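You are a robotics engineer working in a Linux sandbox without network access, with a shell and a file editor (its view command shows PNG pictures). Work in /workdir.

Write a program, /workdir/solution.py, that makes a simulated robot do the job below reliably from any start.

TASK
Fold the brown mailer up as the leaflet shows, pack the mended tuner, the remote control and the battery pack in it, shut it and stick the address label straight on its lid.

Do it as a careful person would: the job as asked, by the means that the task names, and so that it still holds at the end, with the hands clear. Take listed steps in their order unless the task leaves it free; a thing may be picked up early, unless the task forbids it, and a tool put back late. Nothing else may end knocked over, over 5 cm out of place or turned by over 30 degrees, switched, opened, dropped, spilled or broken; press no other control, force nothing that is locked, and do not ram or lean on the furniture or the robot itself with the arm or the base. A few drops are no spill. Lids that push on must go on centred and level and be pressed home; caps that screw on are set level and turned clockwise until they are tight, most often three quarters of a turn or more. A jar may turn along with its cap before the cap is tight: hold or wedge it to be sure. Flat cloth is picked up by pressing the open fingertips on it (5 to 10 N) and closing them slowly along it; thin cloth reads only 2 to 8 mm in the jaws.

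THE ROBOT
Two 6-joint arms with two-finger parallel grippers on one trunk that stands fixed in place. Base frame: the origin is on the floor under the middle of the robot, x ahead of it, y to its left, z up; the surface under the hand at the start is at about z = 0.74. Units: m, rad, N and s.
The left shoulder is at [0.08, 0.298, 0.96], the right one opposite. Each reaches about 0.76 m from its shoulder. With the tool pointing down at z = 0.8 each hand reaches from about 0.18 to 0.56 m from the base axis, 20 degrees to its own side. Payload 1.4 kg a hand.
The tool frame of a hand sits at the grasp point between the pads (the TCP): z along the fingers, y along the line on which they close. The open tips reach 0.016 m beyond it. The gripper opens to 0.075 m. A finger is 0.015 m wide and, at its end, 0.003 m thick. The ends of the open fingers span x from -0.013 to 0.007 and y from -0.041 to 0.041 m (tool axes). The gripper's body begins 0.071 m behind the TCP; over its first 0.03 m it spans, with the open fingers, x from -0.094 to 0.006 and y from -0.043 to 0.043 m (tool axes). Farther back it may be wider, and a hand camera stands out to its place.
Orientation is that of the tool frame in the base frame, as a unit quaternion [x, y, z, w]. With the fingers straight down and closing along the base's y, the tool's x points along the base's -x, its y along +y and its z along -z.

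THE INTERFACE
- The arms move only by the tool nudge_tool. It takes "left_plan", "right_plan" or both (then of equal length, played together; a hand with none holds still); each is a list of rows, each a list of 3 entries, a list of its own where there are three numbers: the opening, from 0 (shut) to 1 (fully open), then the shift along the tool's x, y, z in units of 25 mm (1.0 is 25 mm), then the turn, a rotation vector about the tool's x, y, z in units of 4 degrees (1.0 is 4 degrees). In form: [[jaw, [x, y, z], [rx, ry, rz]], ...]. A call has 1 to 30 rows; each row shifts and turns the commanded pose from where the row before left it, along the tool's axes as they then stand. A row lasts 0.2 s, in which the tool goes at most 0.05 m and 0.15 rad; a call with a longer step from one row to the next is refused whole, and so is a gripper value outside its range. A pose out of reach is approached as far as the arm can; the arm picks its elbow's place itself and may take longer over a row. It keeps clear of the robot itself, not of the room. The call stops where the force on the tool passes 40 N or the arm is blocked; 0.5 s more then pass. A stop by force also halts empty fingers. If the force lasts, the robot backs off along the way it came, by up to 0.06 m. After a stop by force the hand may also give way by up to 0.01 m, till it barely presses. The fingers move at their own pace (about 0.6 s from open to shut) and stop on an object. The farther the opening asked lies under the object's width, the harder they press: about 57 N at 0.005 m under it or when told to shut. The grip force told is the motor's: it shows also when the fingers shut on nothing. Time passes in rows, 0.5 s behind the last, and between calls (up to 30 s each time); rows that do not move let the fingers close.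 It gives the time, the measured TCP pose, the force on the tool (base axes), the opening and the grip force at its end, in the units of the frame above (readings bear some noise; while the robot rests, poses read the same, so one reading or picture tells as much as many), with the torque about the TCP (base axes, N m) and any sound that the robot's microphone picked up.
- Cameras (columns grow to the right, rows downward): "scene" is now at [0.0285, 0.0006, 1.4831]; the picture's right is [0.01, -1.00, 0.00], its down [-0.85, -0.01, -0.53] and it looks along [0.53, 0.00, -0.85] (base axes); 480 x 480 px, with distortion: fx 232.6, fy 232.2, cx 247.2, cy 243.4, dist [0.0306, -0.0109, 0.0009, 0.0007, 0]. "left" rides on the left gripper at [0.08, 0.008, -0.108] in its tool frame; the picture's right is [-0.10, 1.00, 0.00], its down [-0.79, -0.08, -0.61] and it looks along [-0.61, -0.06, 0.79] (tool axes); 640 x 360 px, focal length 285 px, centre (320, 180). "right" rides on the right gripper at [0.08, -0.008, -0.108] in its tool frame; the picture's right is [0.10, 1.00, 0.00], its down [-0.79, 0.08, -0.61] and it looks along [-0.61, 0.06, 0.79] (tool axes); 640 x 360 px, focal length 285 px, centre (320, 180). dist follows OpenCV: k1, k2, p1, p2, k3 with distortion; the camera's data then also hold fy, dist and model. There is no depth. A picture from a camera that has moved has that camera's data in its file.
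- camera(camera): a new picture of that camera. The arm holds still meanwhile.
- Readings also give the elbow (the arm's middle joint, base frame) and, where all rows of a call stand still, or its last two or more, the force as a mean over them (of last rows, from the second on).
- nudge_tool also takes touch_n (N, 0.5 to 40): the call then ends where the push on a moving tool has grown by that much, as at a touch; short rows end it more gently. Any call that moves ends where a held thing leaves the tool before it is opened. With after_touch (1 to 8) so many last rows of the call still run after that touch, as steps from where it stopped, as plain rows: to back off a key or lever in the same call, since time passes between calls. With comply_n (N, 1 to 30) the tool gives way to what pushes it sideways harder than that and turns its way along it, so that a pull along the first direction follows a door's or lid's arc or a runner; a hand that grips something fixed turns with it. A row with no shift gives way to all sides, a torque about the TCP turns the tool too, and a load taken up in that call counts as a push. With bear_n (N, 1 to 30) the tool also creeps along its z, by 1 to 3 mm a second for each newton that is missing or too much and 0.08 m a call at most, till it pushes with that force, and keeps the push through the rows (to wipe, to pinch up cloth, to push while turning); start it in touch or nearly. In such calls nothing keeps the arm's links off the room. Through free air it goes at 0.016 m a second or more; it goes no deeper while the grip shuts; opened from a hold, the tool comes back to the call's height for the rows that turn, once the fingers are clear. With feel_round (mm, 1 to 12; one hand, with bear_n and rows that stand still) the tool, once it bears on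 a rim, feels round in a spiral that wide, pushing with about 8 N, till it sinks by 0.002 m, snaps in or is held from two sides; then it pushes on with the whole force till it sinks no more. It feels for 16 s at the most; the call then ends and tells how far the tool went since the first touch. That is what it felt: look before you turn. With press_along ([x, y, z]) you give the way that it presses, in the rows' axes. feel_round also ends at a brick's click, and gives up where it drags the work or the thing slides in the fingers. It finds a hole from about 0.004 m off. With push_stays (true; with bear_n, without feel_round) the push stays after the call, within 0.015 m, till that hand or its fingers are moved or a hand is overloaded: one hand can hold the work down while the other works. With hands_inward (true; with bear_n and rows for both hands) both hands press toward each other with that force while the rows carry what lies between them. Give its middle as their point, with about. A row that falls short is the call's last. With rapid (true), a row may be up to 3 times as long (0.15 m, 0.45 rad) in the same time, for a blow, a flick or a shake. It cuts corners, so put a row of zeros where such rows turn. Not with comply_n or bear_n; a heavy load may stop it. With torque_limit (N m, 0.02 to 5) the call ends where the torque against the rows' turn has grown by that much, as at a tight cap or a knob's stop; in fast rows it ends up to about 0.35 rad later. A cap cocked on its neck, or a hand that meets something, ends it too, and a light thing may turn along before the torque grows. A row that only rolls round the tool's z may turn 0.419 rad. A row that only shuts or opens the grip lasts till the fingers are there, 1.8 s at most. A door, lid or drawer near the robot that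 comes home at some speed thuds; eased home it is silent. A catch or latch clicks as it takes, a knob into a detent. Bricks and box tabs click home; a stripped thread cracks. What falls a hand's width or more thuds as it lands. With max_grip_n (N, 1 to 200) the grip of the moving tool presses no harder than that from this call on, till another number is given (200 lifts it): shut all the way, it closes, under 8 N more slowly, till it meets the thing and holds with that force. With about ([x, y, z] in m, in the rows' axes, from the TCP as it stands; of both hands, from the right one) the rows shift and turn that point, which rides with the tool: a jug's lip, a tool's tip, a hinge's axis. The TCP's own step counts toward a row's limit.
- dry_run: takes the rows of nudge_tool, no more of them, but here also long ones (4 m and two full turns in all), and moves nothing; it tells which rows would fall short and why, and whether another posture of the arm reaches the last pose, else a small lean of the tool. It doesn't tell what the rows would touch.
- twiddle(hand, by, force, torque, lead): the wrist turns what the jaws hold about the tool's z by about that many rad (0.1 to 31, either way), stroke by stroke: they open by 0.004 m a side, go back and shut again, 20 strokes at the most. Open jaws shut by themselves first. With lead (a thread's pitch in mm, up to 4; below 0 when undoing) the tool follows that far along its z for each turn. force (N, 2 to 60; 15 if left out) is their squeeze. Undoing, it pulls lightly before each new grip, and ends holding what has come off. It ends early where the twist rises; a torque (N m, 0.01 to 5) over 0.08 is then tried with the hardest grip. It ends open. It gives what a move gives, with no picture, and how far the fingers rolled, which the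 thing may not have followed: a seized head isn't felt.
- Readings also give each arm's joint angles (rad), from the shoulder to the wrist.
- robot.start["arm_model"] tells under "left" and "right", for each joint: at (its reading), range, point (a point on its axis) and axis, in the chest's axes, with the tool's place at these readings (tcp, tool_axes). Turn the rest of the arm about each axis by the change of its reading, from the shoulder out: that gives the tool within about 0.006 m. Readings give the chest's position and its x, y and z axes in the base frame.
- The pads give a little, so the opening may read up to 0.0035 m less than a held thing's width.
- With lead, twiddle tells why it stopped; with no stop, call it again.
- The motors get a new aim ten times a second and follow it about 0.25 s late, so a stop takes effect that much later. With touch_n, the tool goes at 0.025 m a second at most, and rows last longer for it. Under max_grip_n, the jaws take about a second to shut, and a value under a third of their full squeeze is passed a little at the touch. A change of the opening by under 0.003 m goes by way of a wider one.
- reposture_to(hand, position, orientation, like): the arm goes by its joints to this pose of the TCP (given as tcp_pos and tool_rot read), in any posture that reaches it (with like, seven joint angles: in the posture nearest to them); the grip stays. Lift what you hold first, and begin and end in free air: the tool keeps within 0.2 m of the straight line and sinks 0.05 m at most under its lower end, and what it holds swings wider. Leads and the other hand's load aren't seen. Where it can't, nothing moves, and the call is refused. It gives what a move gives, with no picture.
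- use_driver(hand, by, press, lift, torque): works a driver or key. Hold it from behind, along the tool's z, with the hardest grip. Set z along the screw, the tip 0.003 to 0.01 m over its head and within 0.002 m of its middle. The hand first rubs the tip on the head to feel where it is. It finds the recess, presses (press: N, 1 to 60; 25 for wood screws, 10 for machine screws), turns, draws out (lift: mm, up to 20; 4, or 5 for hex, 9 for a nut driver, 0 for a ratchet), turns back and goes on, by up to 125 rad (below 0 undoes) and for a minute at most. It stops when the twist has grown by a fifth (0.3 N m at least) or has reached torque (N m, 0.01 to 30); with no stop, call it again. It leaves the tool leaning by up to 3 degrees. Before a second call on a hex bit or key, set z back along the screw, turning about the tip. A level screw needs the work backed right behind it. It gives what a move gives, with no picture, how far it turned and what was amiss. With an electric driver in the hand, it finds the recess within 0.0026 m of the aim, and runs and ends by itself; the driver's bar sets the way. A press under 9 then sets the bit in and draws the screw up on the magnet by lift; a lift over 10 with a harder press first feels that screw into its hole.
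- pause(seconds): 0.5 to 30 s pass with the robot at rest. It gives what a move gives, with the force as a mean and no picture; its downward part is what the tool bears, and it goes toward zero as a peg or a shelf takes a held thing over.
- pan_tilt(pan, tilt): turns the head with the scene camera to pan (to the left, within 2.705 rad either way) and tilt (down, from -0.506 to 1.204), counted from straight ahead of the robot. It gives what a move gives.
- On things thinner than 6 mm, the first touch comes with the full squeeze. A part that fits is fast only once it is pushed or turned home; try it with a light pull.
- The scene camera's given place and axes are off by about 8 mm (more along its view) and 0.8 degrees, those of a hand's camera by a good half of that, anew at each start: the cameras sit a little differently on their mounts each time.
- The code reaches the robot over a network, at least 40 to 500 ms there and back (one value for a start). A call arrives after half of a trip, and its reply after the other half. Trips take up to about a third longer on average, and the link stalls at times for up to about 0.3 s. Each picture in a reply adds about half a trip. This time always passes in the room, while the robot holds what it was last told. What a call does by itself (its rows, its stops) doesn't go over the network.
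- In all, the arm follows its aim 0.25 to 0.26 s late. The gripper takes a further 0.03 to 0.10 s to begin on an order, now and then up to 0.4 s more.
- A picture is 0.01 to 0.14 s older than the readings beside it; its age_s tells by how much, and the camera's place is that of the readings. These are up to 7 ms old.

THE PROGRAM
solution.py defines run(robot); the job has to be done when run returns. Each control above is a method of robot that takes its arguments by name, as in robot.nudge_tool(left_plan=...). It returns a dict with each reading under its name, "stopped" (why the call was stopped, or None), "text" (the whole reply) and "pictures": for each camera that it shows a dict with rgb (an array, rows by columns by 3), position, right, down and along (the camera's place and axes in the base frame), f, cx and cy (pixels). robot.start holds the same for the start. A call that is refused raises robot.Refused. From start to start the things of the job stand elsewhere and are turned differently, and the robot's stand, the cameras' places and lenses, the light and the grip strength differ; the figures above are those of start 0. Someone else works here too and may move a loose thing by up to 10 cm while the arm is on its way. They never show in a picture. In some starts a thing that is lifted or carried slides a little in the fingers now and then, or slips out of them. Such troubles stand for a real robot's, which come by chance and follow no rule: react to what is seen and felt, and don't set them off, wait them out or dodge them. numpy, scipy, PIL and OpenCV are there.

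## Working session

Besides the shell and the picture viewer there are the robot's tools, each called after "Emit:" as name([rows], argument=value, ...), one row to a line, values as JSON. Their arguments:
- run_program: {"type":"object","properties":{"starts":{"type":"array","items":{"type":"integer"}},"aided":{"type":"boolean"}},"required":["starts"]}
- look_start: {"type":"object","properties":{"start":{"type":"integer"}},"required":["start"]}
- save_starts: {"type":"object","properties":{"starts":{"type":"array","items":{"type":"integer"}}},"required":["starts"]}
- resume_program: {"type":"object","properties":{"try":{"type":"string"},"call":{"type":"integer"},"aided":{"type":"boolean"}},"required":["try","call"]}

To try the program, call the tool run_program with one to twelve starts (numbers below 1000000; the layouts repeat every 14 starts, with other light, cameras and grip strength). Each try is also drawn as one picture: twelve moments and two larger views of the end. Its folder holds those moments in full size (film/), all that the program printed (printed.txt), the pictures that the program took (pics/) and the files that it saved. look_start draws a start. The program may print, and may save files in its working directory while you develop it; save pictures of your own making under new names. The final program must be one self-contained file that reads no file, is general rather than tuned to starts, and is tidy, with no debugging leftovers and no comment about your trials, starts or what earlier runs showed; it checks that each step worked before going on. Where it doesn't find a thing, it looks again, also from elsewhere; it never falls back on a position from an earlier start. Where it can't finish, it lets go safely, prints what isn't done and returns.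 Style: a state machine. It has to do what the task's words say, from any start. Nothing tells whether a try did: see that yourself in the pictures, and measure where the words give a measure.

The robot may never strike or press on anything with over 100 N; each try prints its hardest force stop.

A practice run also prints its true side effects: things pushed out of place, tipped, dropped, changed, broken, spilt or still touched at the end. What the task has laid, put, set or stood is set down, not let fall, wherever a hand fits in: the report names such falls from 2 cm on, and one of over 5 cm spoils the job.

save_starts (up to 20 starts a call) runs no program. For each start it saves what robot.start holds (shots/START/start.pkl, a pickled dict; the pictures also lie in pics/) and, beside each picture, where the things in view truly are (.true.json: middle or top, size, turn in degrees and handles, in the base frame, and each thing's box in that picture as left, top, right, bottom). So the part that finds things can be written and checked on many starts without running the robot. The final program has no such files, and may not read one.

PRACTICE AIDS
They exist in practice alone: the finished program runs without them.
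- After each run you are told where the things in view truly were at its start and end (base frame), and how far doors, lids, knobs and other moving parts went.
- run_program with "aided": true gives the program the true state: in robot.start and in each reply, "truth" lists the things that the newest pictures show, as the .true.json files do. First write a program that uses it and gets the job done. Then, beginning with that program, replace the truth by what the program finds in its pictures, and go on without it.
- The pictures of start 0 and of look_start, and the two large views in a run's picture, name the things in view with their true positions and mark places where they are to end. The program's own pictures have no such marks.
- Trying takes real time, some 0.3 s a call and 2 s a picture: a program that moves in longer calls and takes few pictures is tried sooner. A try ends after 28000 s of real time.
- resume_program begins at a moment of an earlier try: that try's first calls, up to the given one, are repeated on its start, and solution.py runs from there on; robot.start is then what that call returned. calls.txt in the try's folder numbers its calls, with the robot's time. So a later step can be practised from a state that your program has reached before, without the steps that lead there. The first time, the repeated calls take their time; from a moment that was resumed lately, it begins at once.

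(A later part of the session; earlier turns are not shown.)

```bash
cd /workdir && cat src/e_bench.py && cat src/d_wares.py src/b_cam.py && cat src/exp75.py
```

```text
# ---------------------------------------------------------------- working at the mailer

TABLE = 0.74
WINGS = LEFT_WING, RIGHT_WING = ("wing", 1), ("wing", -1)


class Bench(Body):
    def __init__(self, robot):
        super().__init__(robot)
        self.head, self.box, self.folds = None, None, dict.fromkeys(PANELS, 0.0)
        self.fast = {}  # the folds that can no longer move
        self.gains = dict.fromkeys((*HANDS, "scene"), np.ones(3))  # of red, green and blue, by camera
        self.visits, self.failures = Counter(), Counter()  # by state

    def parked(self, arm):
        return Pose([0.28, arm.side * 0.42, 1.0], ori(arm.side * 20, 12), JAW_MAX)

    def park(self):
        self.move({arm: self.parked(arm) for arm in self.both}, speed=0.2)

    def look(self, arm=None):
        """A picture from a hand or from the head, with the robot's own parts marked."""
        if not self.still:
            self.settle()
            self.regain_aims()
            self.settle()
        name = arm.hand if arm else "scene"
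        picture = self.robot.camera(camera=name)["pictures"][name]
        view = HandView(picture, arm) if arm else View(picture)
        view.balance(self.gains[name])
        if self.head and not arm:
            view.p, view.R = self.head
        grey = view.rgb[..., 0] < 1.5 * view.rgb[..., 2] + 10
        view.robot = grown(silhouette(view, [SLAB] + self.left.parts() + self.right.parts()), 8 if arm else 3) & grey
        return view

    def measure_colours(self, camera, views):
        """Takes the colour cast out of a camera's pictures, by the flat blank that some of them show."""
        card = self.box.patch((-0.06, 0.24), (-0.09, 0.09), CARD)
        self.gains[camera] = CARD_COLOUR / np.median(np.vstack([view.samples(card, view.raw) for view in views]), 0)
        for view in views:
            view.balance(self.gains[camera])

    def viewpoint(self, arm, target, turn, pitch, roll, distance):
        """A pose in which the hand's camera looks at a point, pitched no further than the arm needs."""
        for more in range(0, 60, 5):
            R = ori(arm.bearing(target) + arm.side * turn, pitch + more, arm.side * roll)
            pose = Pose(target - R @ (CAMERA + distance * unit([-0.61, 0, 0.79])), R, JAW_MAX)
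            pose.p += [max(0, 0.2 - (pose.p + R @ CAMERA)[0], 0.22 - (pose.p + R @ WRIST)[0]), 0, max(0, target[2] + 0.05 - pose.p[2])]
            if arm.reaches(pose):
                break
        return pose

    def find_blank(self):
        """The head looks for the flat blank; gives its picture."""
        self.park()
        for pan, tilt in ((0.0, 1.05), (0.15, 1.15), (-0.15, 0.95)):
            self.take(self.robot.pan_tilt(pan=pan, tilt=tilt))
            self.head, self.box, self.still = None, Frame([0.35, 0, TABLE], 0), False
            view = self.look()
            self.measure_colours("scene", [view])
            self.box = match_creases(view, self.box, 0.2, np.arange(-50, 51, 2))[0]
            self.measure_colours("scene", [view])
            if read_blank(view, self.box):
                return view
        raise Failed("the flat mailer is not to be seen")

    def measure_arms(self):
        """Each hand's camera looks at the blank from several sides, which tells where the fingers truly are."""
        views = {arm: [] for arm in self.both}
        for arm in self.both:
            nearer = min(0, 0.4 * arm.side * self.box.o[1]) * vec(1, -arm.side, 0) + 0.01 * self.failures["survey"] * X
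            for u, v, *outlook in ((0.0, 0.0, 15, -15, -10, 0.26), (0.01, 0.03, -25, 5, 20, 0.22), (0.03, 0.0, 5, -10, 70, 0.22),
                                   (0.0, -0.05, 5, 20, 0, 0.23), (0.11, 0.02, 25, 0, -20, 0.24), (0.02, 0.08, 30, -10, -40, 0.21)):
                self.move({arm: self.viewpoint(arm, self.box.out([u, arm.side * v, 0]) + nearer, *outlook)}, speed=0.18)
                views[arm].append(self.look(arm))
            self.measure_colours(arm.hand, views[arm])
            self.move({arm: arm.goal.but(by=0.08 * Z)}, {arm: self.parked(arm)}, speed=0.2)
        read = [view for arm in self.both for view in read_hand_views(views[arm], self.box)]
        self.box = fit_arms(read, self.box, {arm: find_fingertips(views[arm]) for arm in self.both})
        require(len(agreeing(read, self.box)) >= 8, "the two hands' pictures of the mailer do not agree")

    def measure_head(self, earlier):
        """Places the head's camera by the blank, which must not have moved since an earlier picture; gives the new one."""
        view = self.look()
        require(read_blank(view, self.box) and np.median(np.abs(line_misses(view, self.box, earlier.seen))) < 0.6,
                "the mailer moved while the arms were measured")
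        self.head = view.p, view.R
        return view

    def match_mailer(self, reach, guesses):
        """All cameras look where the mailer lies and how its panels stand, searching from guessed folds by {panel: degrees either way}."""
        views = [self.look(arm) for arm in (*self.both, None)]
        reach = {panel: deg for panel, deg in reach.items() if panel not in self.fast}
        frame, folds, fit = max((track_mailer(views, self.box, {**guess, **self.fast}, reach) for guess in guesses), key=lambda found: found[2])
        require(fit > 0.2, "the mailer does not look as it should")
        self.box = frame
        self.folds.update({panel: folds[panel] for panel in ("lid", *WINGS, *reach)} | self.fast)
        return views

    def locate(self, *loose, within=0.05):
        """Looks at the mailer; the loose panels may stand well off where they are expected."""
        before = self.box
        self.match_mailer({"back": 6} | {panel: {"back": 12, "front": 12, "lid": 18}.get(panel, 32) for panel in loose}, [self.folds])
        require(np.linalg.norm(self.box.o - before.o) < within, "the mailer has moved")

    # -- poses and small skills

    def at(self, p, R, jaw=0.0, push=(0, 0, 0), finger=0):
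        """A pose given in the mailer's axes; with finger 1 or -1, p is the place of that fingertip."""
        R = self.box.R @ R
        return Pose(self.box.out(p) - finger * jaw / 2 * R[:, 1], R, jaw, self.box.R @ vec(*push))

    def on(self, panel, folds, p, R, jaw=0.0, push=(0, 0, 0), finger=0):
        """A pose given on the flat blank, carried along with a panel."""
        turn, shift = placement(panel, folds)
        return self.at(turn @ vec(*p) + shift, turn @ R, jaw, turn @ vec(*push), finger)

    def hold_down(self, arm, pose, force):
        self.move({arm: pose.but(0.018 * Z)}, speed=0.1)
        self.move({arm: pose}, speed=0.025)
        self.move({arm: pose.but(push=-force * Z)})

    def let_up(self, arm, height=0.03):
        self.move({arm: arm.goal.but()}, {arm: arm.goal.but(height * Z)})

    def let_go(self, arms, jaw):
        """Hands ease off where they are and open."""
        self.move({arm: arm.now for arm in arms}, lead=0)
        self.move({arm: arm.goal.but(jaw=jaw) for arm in arms}, rest=3, lead=0, max_grip_n=200)

    def lies_at(self, goal, distance=0.012, angle=4):
        return np.linalg.norm(goal.o - self.box.o) < distance and abs(goal.yaw - self.box.yaw) < angle

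    def slide(self, arms, goal, down=0.0):
        """Hands that have hold of the mailer slide it to a frame."""
        start = self.box
        grips = {arm: (start.into(arm.goal.p), start.R.T @ arm.goal.R, arm.goal.jaw, -down * Z) for arm in arms}
        keys = []
        for share in np.linspace(0.2, 1, 5):
            self.box = start.toward(goal, share)
            keys.append({arm: self.at(*grip) for arm, grip in grips.items()})
        self.move(*keys, speed=0.07)

    def slide_home(self, arm, goal):
        """A hand that has hold of the mailer slides it till it is seen to lie at a frame."""
        for _ in range(3):
            if self.lies_at(goal):
                return
            self.slide([arm], goal)
            self.locate()

    def bear_on(self, arm, force):
        """A hand that has hold of the mailer presses it down where it lies. It ends going down, or its friction would eat the push."""
        self.move({arm: arm.goal.but(push=-0.75 * force * Z)}, speed=0.04)
        self.move({arm: arm.goal.but(arm.now.p - arm.goal.p, push=arm.goal.push)}, rest=0, lead=0)
        self.move({arm: arm.goal.but(-0.0015 * Z, push=-force * Z)})

    def drag(self, goal, u, v, z):
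        """Both hands press on the mailer, one each side of its middle, and slide it to a frame."""
        def spot(arm, share):
            return self.box.toward(goal, share).out([u, arm.side * v, z])

        def hands(share, up=0.0, down=0.0, pull=0.0):
            return {arm: Pose(spot(arm, share) + up * Z, ori(-arm.side * 60, 24), 0.0,
                              pull * unit(spot(arm, share + 0.01) - spot(arm, share)) - down * Z) for arm in self.both}

        for _ in range(3):
            if self.lies_at(goal):
                return
            self.move(hands(0, 0.06), speed=0.2)
            self.locate()
            self.move(hands(0, 0.012))
            self.move(hands(0), hands(0, down=4), speed=0.025)
            self.move(*[hands(share, down=4, pull=2) for share in np.linspace(0, 1, 6)], speed=0.06)
            self.catch_up(self.both)
            self.move(hands(1), hands(1, 0.07))
            self.box = goal
            self.locate(within=0.2)
        require(self.lies_at(goal, 0.02, 7), "the mailer could not be slid into place")


# ---------------------------------------------------------------- the goods and the label in pictures

Thing = namedtuple("Thing", "name length width height colour sure", defaults=[1.15])  # sure: the match that rules out a mistake
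TUNER = Thing("mended tuner", 0.099, 0.054, 0.018, "black")
REMOTE = Thing("remote control", 0.132, 0.04, 0.016, "grey", 1.3)
BATTERY = Thing("battery pack", 0.026, 0.054, 0.016, "green", 0.9)  # each is gripped across its width
LABEL = Thing("address label", 0.1, 0.1, 0.0, "white")


def colour_layers(view):
    """For each colour 1 where a picture shows it, -1 where it does not and 0 where that is open. Solid is all but wood and card."""
    r, g, b = cv2.GaussianBlur(view.rgb.astype(np.float32), (0, 0), 0.7).transpose(2, 0, 1)
    brown, warmth, light = brownness(view.rgb), (r - b) / (r + b + 100), r + g + b
    solid = np.clip(2.5 - 5 * warmth / np.median(np.r_[warmth[brown], 0.25]), -1, 1)
    patches = ndimage.label((solid < 0) | view.robot)[0]
    solid[np.bincount(patches.ravel())[patches] < 0.004 * solid.size] = 1  # brown print is no wood
    light = light / np.median(np.r_[light[brown], 350])
    green = np.sign(g - 1.2 * np.maximum(r, b) - 5)
    plain = np.minimum(-green, np.sign(1.4 * r + 8 - b))
    shown = {"solid": 1, "green": green, "white": np.clip(4 * light - 3.6, -1, 1),
             "grey": np.minimum(plain, np.where(light > 0.6, 1, 0.3)), "black": np.minimum(plain, np.interp(light, (0.65, 0.8, 1, 1.2), (1, 0.6, 0.6, 0.3)))}
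    return {colour: (np.minimum(solid, layer) * ~view.robot).astype(np.float32) for colour, layer in shown.items()}


def grid_round(frame, reach, step):
    n = int(reach / step)
    return frame.out(np.mgrid[-n:n + 1, -n:n + 1, 0:1].T[0] * step)


def outside_by(frame, thing, points):
    """How far points lie outside a thing's outline."""
    return (np.abs(frame.into(points)[..., :2]) - [thing.length / 2, thing.width / 2]).max(-1)


def mean_under(image, weights):
    return cv2.matchTemplate(image, weights / weights.sum(), cv2.TM_CCORR)


def find_thing(view, thing, near, reach, turn=90):
    """A thing's frame, within a reach and a turn of a frame on its level, and how well it matches there (up to 2)."""
    layers = colour_layers(view)
    radius = np.hypot(thing.length, thing.width) / 2 + 0.018
    for step, turns in ((0.003, np.arange(-turn, turn + 1, 5)), (0.001, np.arange(-5, 5.1, 0.5))):
        points, cells = grid_round(near, reach + radius, step), grid_round(Frame(np.zeros(3), 0), radius, step)
        own, around = [np.minimum(view.warp(points, layers[colour]), view.warp(points + thing.height * Z, layers[colour]))
                       for colour in (thing.colour, "solid" if thing.height else thing.colour)]
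        found = []
        for by in turns:
            out = outside_by(Frame(np.zeros(3), by), thing, cells).astype(np.float32)
            inner, ring, halo = [np.clip(share, 0, 1) for share in (-out / 0.005, 1 - np.abs(out / 0.005 - 1), 1 - np.abs(out / 0.003 - 3.5))]
            score = mean_under(own, inner) - mean_under(around, ring) - mean_under(np.maximum(around, 0), halo)
            i, j = np.add(np.unravel_index(score.argmax(), score.shape), len(cells) // 2)
            found.append((Frame(points[i, j], near.yaw + by), score.max()))
        (near, match), reach = max(found, key=lambda one: one[1]), 0.006
    return near, match


# ---------------------------------------------------------------- pictures

class View:
    """A picture with its camera; p and R (columns right, down, along) may be corrected afterwards."""
    doubt = (0.008, 0.012)  # m, rad by which they may be off

    def __init__(self, picture):
        self.rgb = self.raw = np.asarray(picture["rgb"], np.uint8)
        self.robot = np.zeros(self.rgb.shape[:2], bool)  # where it shows the robot's own parts
        self.p = np.array(picture["position"], float)
        self.R = Rotation.from_matrix(np.array([picture[k] for k in ("right", "down", "along")]).T).as_matrix()
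        self.f = vec(picture["f"], picture.get("fy", picture["f"]))
        self.c = vec(picture["cx"], picture["cy"]) - 0.5
        self.dist = np.array(picture.get("dist", np.zeros(5)), float)
        self.size = self.rgb.shape[1::-1]

    def balance(self, gain):
        self.rgb = np.minimum(self.raw * gain + 0.5, 255 * min(1, *gain)).astype(np.uint8)

    def project(self, points, p=None, R=None):
        local = (np.asarray(points) - (self.p if p is None else p)) @ (self.R if R is None else R)
        depth = np.maximum(local[..., 2], 1e-3)
        x, y = np.clip(local[..., 0] / depth, -50, 50), np.clip(local[..., 1] / depth, -50, 50)
        if self.dist.any():
            k1, k2, p1, p2, _ = self.dist
            r2 = np.minimum(x * x + y * y, 2.5)
            gain = 1 + r2 * (k1 + k2 * r2) + 2 * (p1 * y + p2 * x)
            x, y = x * gain + p2 * r2, y * gain + p1 * r2
        return np.stack([x * self.f[0] + self.c[0], y * self.f[1] + self.c[1]], -1)

    def inside(self, pixels, margin=0):
        return ((pixels >= margin) & (pixels <= np.array(self.size) - 1 - margin)).all(-1)

    def warp(self, points, image=None):
        """The picture's colours at a grid of points."""
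        uv = self.project(points).astype(np.float32)
        return cv2.remap(self.rgb if image is None else image, uv[..., 0], uv[..., 1], cv2.INTER_LINEAR)

    def samples(self, points, image):
        """An image's values at those of a grid of points that are in view and not behind the robot."""
        return self.warp(points, image)[self.warp(points, np.float32(~self.robot)) > 0.99]
def run(robot):
    spy=Spy(robot)
    def go(tag,jaw,up=0.0,side=0.0,n=4,hand='left',**k):
        R=Rotation.from_quat(robot.start[hand+'_tool_rot']).as_matrix()
        r=spy.nudge_tool(**{hand+'_plan':[[jaw/0.075,(R.T@(Z*up+Y*side)/0.025/n).tolist(),[0,0,0]]]*n},**k); note(r)
        _print(tag,' '.join(f"{v}={TR['brown mailer ' + k]['now']:.1f}" for k, v in SHORT.items() if 'brown mailer ' + k in TR and v in ('lt','li','lo','F','B')), r['left_gripper_width'],r['left_tcp_pos'],r['left_ft_force'],r['right_ft_force'],r['stopped'],[l for l in r['text'].splitlines() if l.startswith('heard')])
    spy.camera(camera='left')
    go('ease',0.013,0.004)
    go('rup',0,0.025,hand='right'); go('ropen',0.0095,hand='right')
    for w in range(4):
        go('sq',0,max_grip_n=40); go('open',0.013,n=5)
        if TR['brown mailer left wall top']['now']>75: break
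        go('rup',0.0095,0.012,hand='right')
```

```bash
cd /workdir && cat src/a_motion.py
```

```text
import re
from collections import Counter, namedtuple
from contextlib import suppress
from copy import copy

import cv2
import numpy as np
from scipy import ndimage
from scipy.optimize import least_squares
from scipy.spatial import KDTree
from scipy.spatial.transform import Rotation

# ---------------------------------------------------------------- geometry

X, Y, Z = np.eye(3)
HANDS = ("left", "right")
DOWN = np.diag([-1.0, 1.0, -1.0])
TIP = np.array([0.0, 0.0, 0.016])  # end of the fingers in the tool frame
JAW_MAX = 0.075


def vec(*v):
    return np.array(v, float)


def unit(v):
    return np.asarray(v, float) / np.linalg.norm(v)


def expm(w):
    return cv2.Rodrigues(np.asarray(w, float))[0]


def logm(R):
    return Rotation.from_matrix(R).as_rotvec()


def rot(axis, deg):
    return expm(unit(axis) * np.radians(deg))


def sind(deg):
    return np.sin(np.radians(deg))


def cosd(deg):
    return np.cos(np.radians(deg))


def wrap(deg, period=360.0):
    return (deg + period / 2) % period - period / 2


def ori(yaw=0.0, pitch=0.0, roll=0.0):
    """Fingers down, leaned by pitch toward the heading yaw, then rolled about themselves."""
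    return rot(Z, yaw) @ rot(Y, -pitch) @ DOWN @ rot(Z, roll)


def corners(low, high):
    return np.stack(np.meshgrid(*zip(low, high)), -1).reshape(-1, len(low))


def rod(a, b, radius):
    """Points that span a rod with round ends."""
    ball = radius * np.array([unit(np.subtract(way, 1)) for way in np.ndindex(3, 3, 3) if way != (1, 1, 1)])
    return np.vstack([a + ball, b + ball])


def newton_step(misses, x, size=1e-5):
    """One Gauss-Newton step toward the least squares of misses(x)."""
    r = misses(x)
    J = np.array([misses(x + size * e) - r for e in np.eye(len(x))]).T / size
    return x - np.linalg.lstsq(J, r, rcond=None)[0]


class Failed(Exception):
    """A step did not work."""


def require(condition, otherwise):
    if not condition:
        raise Failed(otherwise)


# ---------------------------------------------------------------- arms

JOINTS = [0, 1, 3, 4, 5, 6]
STIFFNESS = vec(80, 80, 80, 10, 10, 10)  # N m / rad
LAG = vec(0, 0, 0, 0.45, 0.45, 0.45)  # rows by which the wrist follows later than the arm
PLAY = np.radians([0.22, 0.09, 0.0, 0.04, 0.09, 0.08])  # by which a link trails its motor
# An arm's errors: link angles minus motor readings (6), shift of the tool (3), shift and turn of the camera's mount (6).
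ERROR_GUESS = np.r_[np.radians([0.0, 0.0, 0.4, 0.0, 0.0, 0.0]), np.zeros(9)]
ERROR_SPREAD = np.r_[np.radians([0.5, 0.5, 0.5, 3.0, 3.0, 3.0]), [0.002] * 3, [0.004] * 3, [0.008] * 3]
MIDDLE_POSTURE = vec(0.0, 0.55, 1.5, 0.9, 1.57, 0.0)
LIMIT_MARGIN = 0.10
MOST_STRAIN = vec(0.093, 0.27)  # m, rad; a hand that trails its aim by much more counts as blocked
WRIST, CAMERA = vec(-0.044, 0, -0.185), vec(0.08, 0, -0.124)  # from the fingertips, in the tool's axes
FINGER = (((0.007, 0), (-0.007, 0), (-0.04, 0.037), (-0.06, 0.051), (-0.06, 0.085), (0.007, 0.085)),  # x and depth behind the tip
          ((-0.06, 0.051), (-0.094, 0.062), (-0.094, 0.085), (-0.06, 0.085)))


def off_beam(p, R):
    """The nearest place ahead of p at which a hand's camera and wrist clear the beam that carries the arms."""
    needs = [0.15 + np.sqrt(radius ** 2 - max(0, z - 0.89) ** 2) - x
             for (x, _, z), radius in ((p + R @ CAMERA, 0.043), (p + R @ WRIST, 0.062)) if z < 0.89 + radius]
    return p + max([0, *needs]) * X


class Pose:
    """Where the fingertips are to be, the opening, and the force that they are to exert."""

    def __init__(self, p, R, jaw=0.0, push=(0, 0, 0)):
        self.p, self.R, self.jaw, self.push = np.array(p, float), R, jaw, np.array(push, float)

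    def but(self, by=(0, 0, 0), jaw=None, push=(0, 0, 0)):
        return Pose(self.p + by, self.R, self.jaw if jaw is None else jaw, push)

    def toward(self, other, s):
        return Pose(self.p + s * (other.p - self.p), self.R @ expm(s * logm(self.R.T @ other.R)),
                    self.jaw + s * (other.jaw - self.jaw), self.push + s * (other.push - self.push))


class Arm:
    def __init__(self, start, hand):
        model, chest = start["arm_model"][hand], np.array(start["chest position"])
        self.hand = hand
        self.side = 1 if hand == "left" else -1
        self.q0 = np.array(model["at"])[JOINTS]
        self.limits = np.array(model["range"])[JOINTS] + [LIMIT_MARGIN, -LIMIT_MARGIN]
        self.limits[2, 0] = 0.42  # the elbow stays bent
        self.points = np.array(model["point"])[JOINTS] + chest
        self.axes = np.array([unit(model["axis"][j]) for j in JOINTS])
        self.R0 = Rotation.from_matrix(np.array(model["tool_axes"]).T).as_matrix()
        self.p0 = np.array(model["tcp"]) + chest + self.R0 @ TIP
        self.read(start)
        self.sent, self.aim_known = Pose(self.p0 - self.R0 @ TIP, self.R0, self.width), True
        self.way = np.zeros(6)
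        self.set_errors(ERROR_GUESS)
        self.miss = 0.0
        self.q_goal = self.drawn = self.q.copy()
        self.goal = Pose(*self.true_fk(self.q)[:2], self.width)

    def read(self, reply):
        self.q = np.array(reply[self.hand + "_joint angles"])[JOINTS]
        self.width = reply[self.hand + "_gripper_width"]
        self.force = np.array(reply[self.hand + "_ft_force"])

    def aim_is_reading(self, reply):
        self.sent = Pose(reply[self.hand + "_tcp_pos"], Rotation.from_quat(reply[self.hand + "_tool_rot"]).as_matrix(), self.sent.jaw)
        self.aim_known = False

    def chain(self, q):
        """Fingertip place and tool axes, and a point and the direction of each joint's axis."""
        R, t = np.eye(3), np.zeros(3)
        points, axes = np.zeros((6, 3)), np.zeros((6, 3))
        for i in range(6):
            points[i], axes[i] = R @ self.points[i] + t, R @ self.axes[i]
            R = R @ expm(self.axes[i] * (q[i] - self.q0[i]))
            t = points[i] - R @ self.points[i]
        return R @ self.p0 + t, R @ self.R0, points, axes

    def fk(self, q):
        """Fingertip place, tool axes and Jacobian as the robot itself reckons them."""
        p, R, points, axes = self.chain(q)
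        a, r = axes.T, (p - points).T
        return p, R, np.concatenate([a[[1, 2, 0]] * r[[2, 0, 1]] - a[[2, 0, 1]] * r[[1, 2, 0]], a])

    def set_errors(self, errors):
        self.errors, self.offset, self.mount = errors, errors[:6], errors[9:]
        self.shift = errors[6:9] + self.fk(MIDDLE_POSTURE)[0] - self.fk(MIDDLE_POSTURE + self.offset)[0]

    def true_fk(self, q):
        p, R, J = self.fk(q + self.offset)
        return p + self.shift, R, J

    def solve(self, p, R, q=None):
        """Joint readings that bring the fingertips to a pose, and by how much they miss it."""
        q = (self.q_goal if q is None else q).copy()
        weight = vec(1, 1, 1, 0.1, 0.1, 0.1)
        for _ in range(60):
            pc, Rc, J = self.true_fk(q)
            e = weight * np.r_[p - pc, logm(R @ Rc.T)]
            J = weight[:, None] * J
            dq = np.linalg.solve(J.T @ J + 2e-5 * np.eye(6), J.T @ e)
            stuck = ((q <= self.limits[:, 0]) & (dq < 0)) | ((q >= self.limits[:, 1]) & (dq > 0))
            if stuck.any():
                J[:, stuck] = 0
                dq = np.linalg.solve(J.T @ J + 2e-5 * np.eye(6), J.T @ e)
            if np.abs(dq).max() < 1e-4:
                break
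            q = np.clip(q + dq * min(1.0, 0.3 / np.abs(dq).max()), *self.limits.T)
        return q, np.linalg.norm(e)

    def falls_short(self, pose):
        return self.solve(pose.p, pose.R, self.facing(pose.p))[1]

    def reaches(self, pose):
        """Whether the hand can take a pose with the elbow well bent, clear of the beam that carries the arms."""
        if (pose.p + pose.R @ WRIST)[0] < 0.215 or (pose.p + pose.R @ CAMERA)[0] < 0.19:
            return False
        q, miss = self.solve(pose.p, pose.R, self.facing(pose.p))
        return miss < 0.001 and q[2] > 0.6

    def by_joints(self, pose):
        """A way to a pose on which the joints turn evenly, so that it stays within reach, and the hand does not sink."""
        last, lowest = self.solve(pose.p, pose.R, self.facing(pose.p))[0], min(self.goal.p[2], pose.p[2])
        way = [Pose(*self.true_fk(q)[:2], pose.jaw) for q in np.linspace(self.q_goal, last, 12)]
        return [step.but(max(0, lowest - step.p[2]) * Z) for step in way]

    def facing(self, p):
        """The middle posture, turned toward a point."""
        return MIDDLE_POSTURE + np.radians([self.bearing(p), 0, 0, 0, 0, 0])

    def bearing(self, p):
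        return np.degrees(np.arctan2(p[1] - self.points[0, 1], p[0] - self.points[0, 0]))

    def friction(self, q):
        """How far each joint trails its aim (rad); the shoulder's share grows with its load."""
        shoulder = np.clip(0.0165 + 0.016 * np.sin(q[1]), 0.010, 0.031)
        return vec(0.005, shoulder, 0.0175, 0.015, 0.0125, 0.0125) + PLAY

    @property
    def now(self):
        return Pose(*self.true_fk(self.q - PLAY * self.way)[:2], self.goal.jaw)

    def parts(self):
        """The arm as it stands, as convex clouds of points."""
        p, R, points, axes = self.chain(self.q + self.offset)
        wrist = p + R @ WRIST
        shoulder, elbow, forearm = [point + axes[3] * (axes[3] @ (wrist - point)) for point in points[1:4]]
        hand = [[(x, s * (self.width / 2 + thick), -d) for x, d in profile for thick in (0, 0.003 + 0.28 * d)] for s in (1, -1) for profile in FINGER]
        hand += [corners((-0.096, -0.05, -0.125), (0.008, 0.05, -0.075)), rod(WRIST, vec(-0.044, 0, -0.13), 0.036),
                 rod(vec(-0.02, 0, -0.138), CAMERA, 0.014), rod(CAMERA, CAMERA + [0.01, 0, -0.015], 0.028)]
        parts = [p + np.array(part) @ R.T for part in hand]
        parts += [rod(wrist, wrist + self.side * 0.07 * axes[4], 0.042), rod(wrist, forearm, 0.048), rod(forearm, elbow, 0.05), rod(elbow, shoulder, 0.06)]
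        return [part + self.shift for part in parts]

    def aims(self, poses, lead):
        """Aims for a run of poses; each joint's aim leads by its friction and by the push asked for."""
        aims = []
        if not self.goal.push.any():
            self.drawn = self.q - PLAY * self.way
        for pose in poses:
            q, miss = self.solve(pose.p, pose.R)
            self.miss = max(self.miss, miss)
            J = self.fk(q)[2]
            give = J[:3].T @ pose.push / STIFFNESS
            give /= max(1.0, *np.linalg.norm((J @ give).reshape(2, 3), axis=1) / MOST_STRAIN)
            change = q + 0.2 * give - self.drawn
            moving = np.abs(change) > 0.002
            self.way = np.where(moving, np.sign(change), self.way)
            self.drawn = self.drawn + change * moving
            aim = np.clip(q + lead * self.way * self.friction(q) + give + LAG * (q - self.q_goal), *(self.limits + [-0.03, 0.03]).T)
            p, R, _ = self.fk(aim)
            aims.append(Pose(off_beam(p, R) - R @ TIP, R, pose.jaw))
            self.q_goal, self.goal = q, pose
        return aims

    def row(self, aim):
        shift = self.sent.R.T @ (aim.p - self.sent.p)
        turn = np.degrees(logm(self.sent.R.T @ aim.R))
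        self.sent = aim
        return [float(np.clip(aim.jaw / JAW_MAX, 0, 1)), (shift / 0.025).tolist(), (turn / 4).tolist()]


def between(first, keys, shift, turn, load=np.inf):
    """Fills in steps between keys, each {arm: Pose}, so that none is longer than the bounds."""
    last, steps = dict(first), []
    for key in keys:
        n = 1
        for arm, pose in key.items():
            was = last[arm]
            size = max(np.linalg.norm(pose.p - was.p) / shift, np.linalg.norm(logm(was.R.T @ pose.R)) / turn,
                       np.linalg.norm(pose.push - was.push) / load)
            n = max(n, int(np.ceil(size - 1e-6)))
        steps += [{arm: was.toward(key.get(arm, was), i / n) for arm, was in last.items()} for i in range(1, n + 1)]
        last.update(key)
    return steps


class Body:
    def __init__(self, robot):
        self.robot = robot
        self.arms = {hand: Arm(robot.start, hand) for hand in HANDS}
        self.left, self.right = self.arms["left"], self.arms["right"]
        self.both = (self.left, self.right)
        self.reply = robot.start
        self.clicks, self.still = 0, False

    def other(self, arm):
        return self.right if arm is self.left else self.left

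    def take(self, reply):
        self.reply = reply
        self.clicks += sum(line.count("click") for line in reply["text"].splitlines() if line.startswith("heard"))
        for arm in self.both:
            arm.read(reply)
            if "commanded pose is now the measured one" in reply["text"] or arm.hand + " hand out of reach" in reply["text"]:
                arm.aim_is_reading(reply)

    def agree_on_aims(self):
        """After a stop or a row that fell short the robot's aim is known only roughly, so it is set anew."""
        for arm in self.both:
            if not arm.aim_known:
                with suppress(self.robot.Refused):
                    reply = self.robot.reposture_to(hand=arm.hand, position=arm.sent.p.tolist(), like=self.reply[arm.hand + "_joint angles"],
                                                    orientation=Rotation.from_matrix(arm.sent.R).as_quat().tolist())
                    arm.aim_known = True
                    self.take(reply)

    def move(self, *keys, speed=0.12, rest=1, lead=1.0, **options):
        """Goes through keys, each {arm: Pose}; the arms of one key arrive together."""
        arms = [arm for arm in self.arms.values() if any(arm in key for key in keys)]
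        steps = between({arm: arm.goal for arm in arms}, keys, 0.2 * speed, min(0.1, 0.02 + speed), min(2.5, 40 * speed))
        steps += steps[-1:] * rest
        for i in range(0, len(steps), 26):
            aims = zip(*[arm.aims([step[arm] for step in steps[i:i + 26]], lead) for arm in arms])
            self.play([dict(zip(arms, aim)) for aim in aims], options)

    def settle(self):
        """Waits till the arms have stopped swinging."""
        for _ in range(5):
            if self.still:
                return
            before = [arm.q for arm in self.both]
            self.take(self.robot.pause(seconds=0.5))
            self.still = np.allclose(before, [arm.q for arm in self.both], atol=0.0065)

    def regain_aims(self):
        """A jolt can shift the robot's aim untold, so an empty hand that rests far from its goal is sent there anew."""
        for arm in self.both:
            goal, off = arm.goal, np.linalg.norm(arm.now.p - arm.true_fk(arm.q_goal)[0])
            if off > 0.027 and not goal.push.any() and abs(arm.width - goal.jaw) < 0.0012:
                self.rest_here([arm])
                self.move({arm: goal}, speed=0.05)

    def rest_here(self, arms):
        for arm in arms:
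            arm.aim_is_reading(self.reply)
            arm.q_goal, arm.goal = arm.q.copy(), arm.now
        self.agree_on_aims()

    def catch_up(self, arms, within=0.004):
        """Hands that friction has held back pull harder, till they are level with their goals."""
        for _ in range(3):
            behind = {arm: (arm.goal.p - arm.now.p) * [1, 1, 0] for arm in arms}
            if max(np.linalg.norm(lag) for lag in behind.values()) < within:
                return
            self.move({arm: arm.goal.but(push=arm.goal.push + np.clip(170 * lag, -3, 3)) for arm, lag in behind.items()}, speed=0.03)

    def grip(self, arms, jaw, force=200, rest=3):
        """Sets the opening of some hands, which otherwise go on as they are."""
        self.move({arm: arm.goal.but(jaw=jaw, push=arm.goal.push) for arm in arms}, rest=rest, max_grip_n=force)

    def play(self, aims, options):
        """Sends aims as rows. Goes on gently after the fingers have lost touch, and once after a jolt; any other stop fails the step."""
        self.still, jolts = False, 0
        while aims:
            before = {arm: arm.sent for arm in self.both}
            aims = between({arm: arm.sent for arm in aims[0]}, aims, 0.049, 0.148)
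            plans = {arm.hand + "_plan": [arm.row(aim[arm]) for aim in aims[:30]] for arm in aims[0]}
            self.take(self.robot.nudge_tool(**plans, **options))
            stopped, stop = self.reply["stopped"], re.search(r"stopped in row (\d+).*(left the tool|passed its limit)", self.reply["text"])
            self.agree_on_aims()
            jolts += bool(stop) and stop[2] != "left the tool"
            if stop and jolts < 2:
                aims = [{**before, **aim} for aim in aims[int(stop[1]) - 1:]]
                aims[:1] = between({arm: arm.sent.but(jaw=aim.jaw) for arm, aim in aims[0].items()}, aims[:1], 0.007, 0.06)
            elif stopped:
                for arm in self.both:
                    arm.q_goal, arm.goal = arm.q.copy(), arm.now
                raise Failed(f"the arms were {stopped}")
            else:
                aims = aims[30:]
```

```bash
cd /workdir && cat src/k_label.py src/dev.py; cat src/exp60.py
```

```text
# ---------------------------------------------------------------- the address label

FEEDER_TOP = TABLE + 0.075
LABEL_BEND = -0.0167  # from the label's middle to where it bends when its lip is lifted
LAID_PART = Thing("laid part of the label", 0.066, 0.1, 0.0, "white")
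LABEL_PLACE = vec(0.002, -0.02, LID_TOP)
SCOOP = ((18, 0.027), (30, 0.027), (45, 0.029), (65, 0.032))  # the lip's angle, and the finger's distance from the bend


def by_lip(label, hand, deg, slope, jaw=0.0, by=(0, 0, 0), radius=0.032):
    """The lower finger under a corner of a label's lip, which is lifted by deg; hand is 1 for the left corner and -1 for the right one."""
    R = label.R @ rot(Y, slope) @ ori(0, 90, 90 * hand)
    pad = vec(LABEL_BEND - radius * cosd(deg), 0.04 * hand, radius * sind(deg)) + jaw / 2 * vec(sind(slope), 0, cosd(slope))
    return Pose(label.out(pad + by) + 0.014 * R[:, 2], R, jaw)


class Label(Lid):
    peeled_from = None  # the label's frame on the feeder, while the right hand should be holding it
    label_corner, label_is_laid, label_is_straight = 1, False, False

    def turn_parcel(self):
        self.drag(self.labelling_place, 0.0, 0.07, LID_TOP)
        self.park()
        return "press_label" if self.label_is_laid else "peel_label"

    def on_feeder(self, view, near):
        """The label's frame, its lip toward -u, or None if the feeder does not hold it."""
        frame, match = find_thing(view, LABEL, near, 0.12, 45)
        if match < LABEL.sure:
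            return None
        strip, black = np.mgrid[0.058:0.085:5j, -0.04:0.04:9j, 0:1].T[0], colour_layers(view)["black"]
        ways = [Frame(frame.o, wrap(frame.yaw + turn)) for turn in (0, 90, 180, 270) if abs(wrap(frame.yaw + turn)) < 75]
        return max(ways, key=lambda way: view.warp(way.out(strip), black).mean())

    def view_feeder(self, near):
        self.move({self.right: self.viewpoint(self.right, near.o + 0.04 * X, 0, -20, 0, 0.24)}, speed=0.18)
        return self.on_feeder(self.look(self.right), near)

    def peel_label(self):
        """The right hand scoops up a corner of the label's lip, pinches it and pulls, rolling a little so that it peels from that corner."""
        right = self.right
        label = self.view_feeder(self.seek(LABEL, right, FEEDER_TOP))
        require(label, "the label is not on its feeder")
        farther = 1 if label.yaw < 0 else -1
        hand = self.label_corner = farther if right.falls_short(by_lip(label, farther, 70, 70)) < 0.001 else -farther
        slope = np.interp(by_lip(label, hand, 0, 90).p[0], (0.22, 0.25), (82, 70))  # steeper beside the beam
        self.move({right: by_lip(label, hand, 10, slope, 0.04, (-0.01, 0, 0.05))}, speed=0.18, max_grip_n=200)
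        self.move(*[{right: by_lip(label, hand, 10, slope, 0.04, (-0.014, 0, z))} for z in (0.025, 0.005)], speed=0.05)
        self.move(*[{right: by_lip(label, hand, deg, slope, 0.04, radius=radius)} for deg, radius in SCOOP], speed=0.03)
        self.move({right: by_lip(label, hand, slope, slope)}, speed=0.02, rest=3)
        self.peeled_from = label
        self.move({right: by_lip(label, hand, 78, 78).but(push=4 * Z)}, speed=0.04)
        taut = right.now
        for rolls in ((1, 2, 3, 4, 5), (5, 7, 9), (9, 12), (12, 16)):
            for roll in rolls:
                pull = np.interp(roll, (1, 5, 16), (6, 10, 14))
                self.move({right: Pose(taut.p, rot(label.R[:, 0], hand * roll) @ taut.R, 0.0, label.R @ vec(-0.2 * pull, 0.5 * roll * hand, pull))}, speed=0.04)
            self.move({right: taut.but(0.02 * Z)}, speed=0.04)
            if right.now.p[2] > taut.p[2] + 0.009:
                self.move({right: taut.but(0.1 * Z)})
                return "lay_label"
        self.peeled_from = None
        raise Failed("the label does not come off its feeder")

    def check_feeder(self):
        """The fingers cannot feel the label, so the head looks whether it has left the feeder."""
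        if find_thing(self.look(), LABEL, self.peeled_from, 0.04, 30)[1] < 1:
            return "lay_label"
        self.peeled_from = None
        return "peel_label"

    def on_label(self, u, v, z=0.0, jaw=0.0):
        return self.at(LABEL_PLACE + [u, v, z], ori(-75, 40), jaw)

    def lay_label(self):
        """The label is laid on the lid far edge first, square with the mailer, and pressed on by the left hand."""
        left, right = self.both

        def held(x, z):
            return {right: by_lip(aim, self.label_corner, 45, 45, by=(x, 0, z))}

        self.move({left: self.on_label(0.025, 0.07, 0.06, JAW_MAX)}, speed=0.2)
        self.locate()
        aim = Frame(self.box.out(LABEL_PLACE), self.box.yaw)
        self.move(held(0.0, 0.13), held(0.02, 0.08))
        self.move(*[held(x, z) for x, z in ((0.032, 0.056), (0.026, 0.046), (0.012, 0.032), (0.003, 0.016), (0, 0.003))], speed=0.03)
        match = find_thing(self.look(left), LAID_PART, Frame(aim.out(-LABEL_BEND * X), aim.yaw), 0.03, 20)[1]
        require(match > 0.7 or self.visits["check_feeder"], "the label is not in the fingers")
        self.move({left: self.on_label(0.02, 0, 0.03)})
        self.peeled_from, self.label_is_laid = None, True
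        self.hold_down(left, self.on_label(0.02, 0), 5)
        self.move({right: by_lip(aim, self.label_corner, 45, 45, 0.012, (0, 0, 0.004))}, speed=0.03, rest=3)
        self.move({right: by_lip(aim, self.label_corner, 42, 45, 0.012, radius=0.064)}, speed=0.03)
        self.move({right: by_lip(aim, self.label_corner, 60, 55, 0.012, radius=0.104)})
        self.let_up(left)
        self.move({right: right.goal.but(vec(0, -0.1, 0.02))}, {right: self.parked(right)}, speed=0.2)
        return "press_label"

    def label_on_lid(self):
        """The label's frame on the lid as the left hand sees it, or None."""
        place = Frame(self.box.out(LABEL_PLACE), self.box.yaw)
        self.move({self.left: self.viewpoint(self.left, place.out((0, -0.04, 0)), -15, -10, 0, 0.24)})
        self.locate()
        frame, match = find_thing(self.look(self.left), LABEL, place, 0.06, 45)
        return frame if match > 1.1 else None

    def press_label(self):
        left, label = self.left, self.label_on_lid()
        require(label, "the label is not on the lid")
        for u, v in np.mgrid[0.033:-0.033:3j, -0.033:0.033:3j].reshape(2, -1).T:
            dab = Pose(label.out((u, v, 0)), self.box.R @ ori(-75, 35))
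            self.move({left: dab.but(0.015 * Z)}, rest=0)
            self.move({left: dab}, {left: dab.but(push=-4 * Z)}, speed=0.03)
            self.move({left: dab}, {left: dab.but(0.015 * Z)}, rest=0)
        label = self.label_on_lid()
        require(label, "the label did not stay on the lid")
        self.label_is_straight = abs(wrap(label.yaw - self.box.yaw, 90)) < 5
        self.park()
        return "done"

# ---------------------------------------------------------------- development helpers
import pickle, time, io, traceback
_cks = open('cks.pkl', 'wb')
np.set_printoptions(precision=4, suppress=True, linewidth=220)
SHORT = {'front wall': 'F', 'back wall': 'B', 'lid': 'Lid', 'tuck flap': 'T', 'left front ear': 'lfe', 'right front ear': 'rfe', 'left back ear': 'lbe', 'right back ear': 'rbe',
         'left outer wall': 'lo', 'left wall top': 'lt', 'left inner wall': 'li', 'right outer wall': 'ro', 'right wall top': 'rt', 'right inner wall': 'ri', 'left lid wing': 'lw', 'right lid wing': 'rw'}
TR = {}
FRESH = set(); SEEN = set()
_log = open('log.txt', 'w')
_print = print
def print(*a):
    _print(*a, file=_log, flush=True)
def note(r):
    FRESH.clear()
    for t in r.get('truth') or []:
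        TR[t['name']] = t; FRESH.add(t['name']); SEEN.add(t['name'])
    extra = [l for l in r['text'].split('\n') if not l.startswith(('t:', 'left_', 'right_', 'chest', 'head', 'left joints', 'right joints', 'taken', 'stops so far'))]
    if extra: print('   !!', ' | '.join(extra)[:400])
_take = Body.take
def take(self, r):
    _take(self, r); note(r)
    for a in self.arms.values():
        if getattr(a, 'miss', 0) > 0.002: print('   !! miss', a.hand, round(a.miss * 1000), np.degrees(a.q_goal).round().astype(int)); a.miss = 0
    b = io.BytesIO(); keep = self.__dict__.pop('views', None); _P(b).dump((self, dict(TR), self.robot.n))
    if keep is not None: self.views = keep
    pickle.dump((self.robot.n, b.getvalue()), _cks); _cks.flush()
    if HALT and r['stopped'] and ('limit' in r['text'] or 'blocked' in r['text']): show(self, 'HALT'); raise SystemExit
HALT = False
Body.take = take
def true_box():
    t = TR['brown mailer']
    return vec(*t['centre'][:2], 0.74), rot(Z, t['yaw'] + 90)
def show(b, tag='', who='lr'):
    t = TR['brown mailer']; o, R = b.box.o, b.box.R
    s = ' '.join(f"{v}={TR['brown mailer ' + k]['now']:.0f}" for k, v in SHORT.items() if 'brown mailer ' + k in FRESH and abs(TR['brown mailer ' + k]['now'] - SHOWN.get(k, 0)) > 1.2 and not SHOWN.update({k: TR['brown mailer ' + k]['now']}))
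    f = lambda v: '(' + ','.join(f'{round(x * 1000)}' for x in v) + ')'
    print(f"#{b.robot.n} {tag}: {f(t['centre'][:2])}y{t['yaw'] + 90:.0f}{' t%d' % t['tilt'] if t['tilt'] else ''} {s} |", ' '.join(f"{a.hand[0]}e{f(R.T @ (a.now.p - a.goal.p))}F{f(R.T @ a.force / 1000)}" + (f'w{a.width * 1000:.1f}' if 0.0005 < a.width < 0.015 else '') for a in b.arms.values() if a.hand[0] in who))
SHOWN = {}
class Spy:
    def __init__(s, robot): s.r = robot; s.n = 0; s.start = robot.start; s.Refused = robot.Refused; note(robot.start)
    def __getattr__(s, k):
        def f(**kw):
            s.n += 1
            r = getattr(s.r, k)(**kw)
            if k == 'camera': note(r)
            return r
        return f
class _P(pickle.Pickler):
    def persistent_id(s, o):
        if isinstance(o, Spy): return 'robot'
        if isinstance(o, type) and o.__module__ == Spy.__module__ and globals().get(o.__name__) is o: return o.__name__
def freeze(o, name):
    with open(name, 'wb') as f: _P(f).dump(o)
def thaw(name, robot=None):
    u = pickle.Unpickler.__new__(type('U', (pickle.Unpickler,), {'persistent_load': lambda s, k: robot if k == 'robot' else globals()[k]}))
    u.__init__(open(name, 'rb') if isinstance(name, str) else io.BytesIO(name)); return u.load()
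def ck(j, name):
    freeze((j, dict(TR), j.robot.n), f'ck_{name}.pkl'); print(f'## checkpoint {name}: call {j.robot.n} t {j.reply["t"]}')
def stored(path, call):
    f = open(f'/workdir/runs/{path}/cks.pkl', 'rb'); got = None
    while f.peek(1):
        n, b = pickle.load(f)
        if n <= call: got = b
    return got
def resume(robot, path, call=None):
    spy = Spy(robot); fresh = dict(TR)
    j, tr, spy.n = thaw(stored(path, call) if call else '/workdir/runs/' + path + '.pkl', spy); TR.update(tr); TR.update(fresh)
    spy.n = call or spy.n
    if hasattr(type(robot), 'adopt'): robot.adopt(j)
    return j
def retrack(j):
    if hasattr(type(j.robot.r),'adopt'): return
    t=TR['brown mailer']
    if not hasattr(j,'bias'): j.bias=(j.box.o[:2]-t['centre'][:2],j.box.yaw-t['yaw'])
    j.box=Frame([*(j.bias[0]+t['centre'][:2]),TABLE],j.bias[1]+t['yaw'])

import sys
_move = Body.move
def move(self, *keys, **kw):
    fr = sys._getframe(1)
    while fr.f_code.co_name in ('move', 'grip'): fr = fr.f_back
    try: _move(self, *keys, **kw)
    finally:
        if self.box is not None and TR: show(self, f'{fr.f_code.co_name}+{fr.f_lineno - fr.f_code.co_firstlineno}', ''.join(a.hand[0] for a in self.both if any(a in k for k in keys)))
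Body.move = move
def mocked(j): return hasattr(type(j.robot.r), 'adopt')
def true_name(k):
    n, s = (k, 0) if isinstance(k, str) else k
    return 'brown mailer ' + {0: '', 1: 'left ', -1: 'right '}[s] + {'front': 'front wall', 'back': 'back wall', 'tuck': 'tuck flap', 'outer': 'outer wall', 'top': 'wall top', 'inner': 'inner wall', 'wing': 'lid wing'}.get(n, n)
_data = open('looks.pkl', 'wb')
_track, _match = track_mailer, Bench.match_mailer
def match_mailer(j, reach, guesses):
    global track_mailer
    if mocked(j): return []
    fr = sys._getframe(1)
    if fr.f_code.co_name == 'locate': fr = fr.f_back
    tag = f'{fr.f_code.co_name}+{fr.f_lineno - fr.f_code.co_firstlineno}'; SEEN.clear(); first = []
    loose = tuple(k for k in reach if reach[k] > 6)
    def track_mailer(views, frame, folds, reach):
        t0 = time.process_time(); B, f, q = _track(views, frame, folds, reach); t0 = time.process_time() - t0
        if not first:
            first.append(1); views = [copy(v) for v in views]
            for v in views: v.rgb = cv2.imencode('.jpg', v.rgb, [cv2.IMWRITE_JPEG_QUALITY, 97])[1]; v.robot = v.raw = None
            b = io.BytesIO(); _P(b).dump((j, views, loose, {k: TR[k] for k in SEEN})); pickle.dump((j.robot.n, tag, b.getvalue()), _data); _data.flush()
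        s = ''
        if 'brown mailer' in SEEN:
            t = TR['brown mailer']; T = Frame([*(t['centre'][:2] + j.bias[0]), TABLE], t['yaw'] + j.bias[1])
            s = 'err(%.0f,%.0f,%.1f) ' % (*T.into(B.o)[:2] * 1e3, B.yaw - T.yaw)
        tf = {k: TR[true_name(k)]['now'] for k in f if true_name(k) in SEEN}
        print(f'   LOOK#{j.robot.n} {tag} q{q:.2f} {t0:.1f}s mv(%.0f,%.0f,%.0f)' % (*frame.into(B.o)[:2] * 1e3, B.yaw - frame.yaw), s + ' '.join(f"{SHORT[true_name(k)[13:]]}={f[k]:.0f}" + (f'/{tf[k]:.0f}' if k in tf else '') for k in f if k in loose and k in reach or k in ('back', 'lid', 'tuck', *WINGS) and abs(f[k] - tf.get(k, folds[k])) > 4))
        return B, f, q
    return _match(j, reach, guesses)
Bench.match_mailer = match_mailer
_places = Job.choose_places
def choose_places(j):
    _places(j); print('PLAN', j.flat_place.o[:2].round(3), [np.degrees(a.offset).round(1) for a in j.both if not mocked(j)])
    if TR: t = TR['brown mailer']; j.bias = (j.box.o[:2] - t['centre'][:2], j.box.yaw - t['yaw']); print('bias', j.bias)
Job.choose_places = choose_places
_parking = Job.plan_parking
def plan_parking(j, thing, *zones):
    t0 = time.process_time(); f = j.goods[thing]
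    r = _parking(j, thing, *zones)
    if not r: print('PLAN fails', thing.name, f.o, f.yaw, f'{time.process_time() - t0:.0f}s'); return
    print('PLAN', thing.name, f.o[:2].round(2), round(wrap(f.yaw, 180)), r[0], '->', r[1].o[:2].round(2), round(r[1].yaw), f'{time.process_time() - t0:.0f}s'); return r
Job.plan_parking = plan_parking
_find = find_thing
def find_thing(view, thing, near, *a):
    F, m = _find(view, thing, near, *a); t = TR.get(thing.name) if thing.name in FRESH else None
    print(f'   FIND {thing.name[:6]} {getattr(getattr(view, "arm", 0), "hand", "scene")} m{m:.2f}', (F.o[:2] * 1e3).round(), f'{F.yaw:.1f}',
          'err(%.0f,%.0f,%.1f) z%.3f t%d' % (*(F.o[:2] - t['centre'][:2]) * 1e3, wrap(F.yaw - t['yaw'], 90), t['centre'][2], t['tilt']) if t else '')
    return F, m
COUNT = {}
def machine(j, state, until=()):
    global holds, STATE
    if mocked(j):
        holds = lambda *a: True
        globals()['require'] = lambda *a: None
        Body.clicks = property(lambda s: s.robot.n, lambda s, v: None)
    while state not in (*until, 'done'):
        print(f'## {state} call {j.robot.n} t {j.reply["t"]:.0f}', time.strftime('%H:%M:%S'))
        STATE = state; state = j.step(state)
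        if state in ('release', 'give_up'):
            print('## FAILED', STATE); j.look(); j.look(j.left); j.look(j.right)
        if state == 'release' and (j.failures.total() > DEV_FAILS or j.reply['t'] > DEV_TIME) or j.reply['t'] > DEV_TIME + 350 and STATE != 'give_up' and state != 'done': state = 'give_up'
    print(f'## {state} call {j.robot.n} t {j.reply["t"]:.0f}', time.strftime('%H:%M:%S'), dict(j.failures), list(j.left_undone()))
DEV_FAILS, DEV_TIME = 5, 1650
Job.gains = dict.fromkeys((*HANDS, "scene"), np.ones(3))
def pick(robot, *points):
    for path, call in points:
        TR.clear(); j = resume(robot, path, call)
        if abs(j.reply['t'] - robot.start['t']) < 2.5: return j
    raise SystemExit('no checkpoint at %f' % robot.start['t'])
def run(robot):
    machine(Job(Spy(robot)),'survey',('done',))
```

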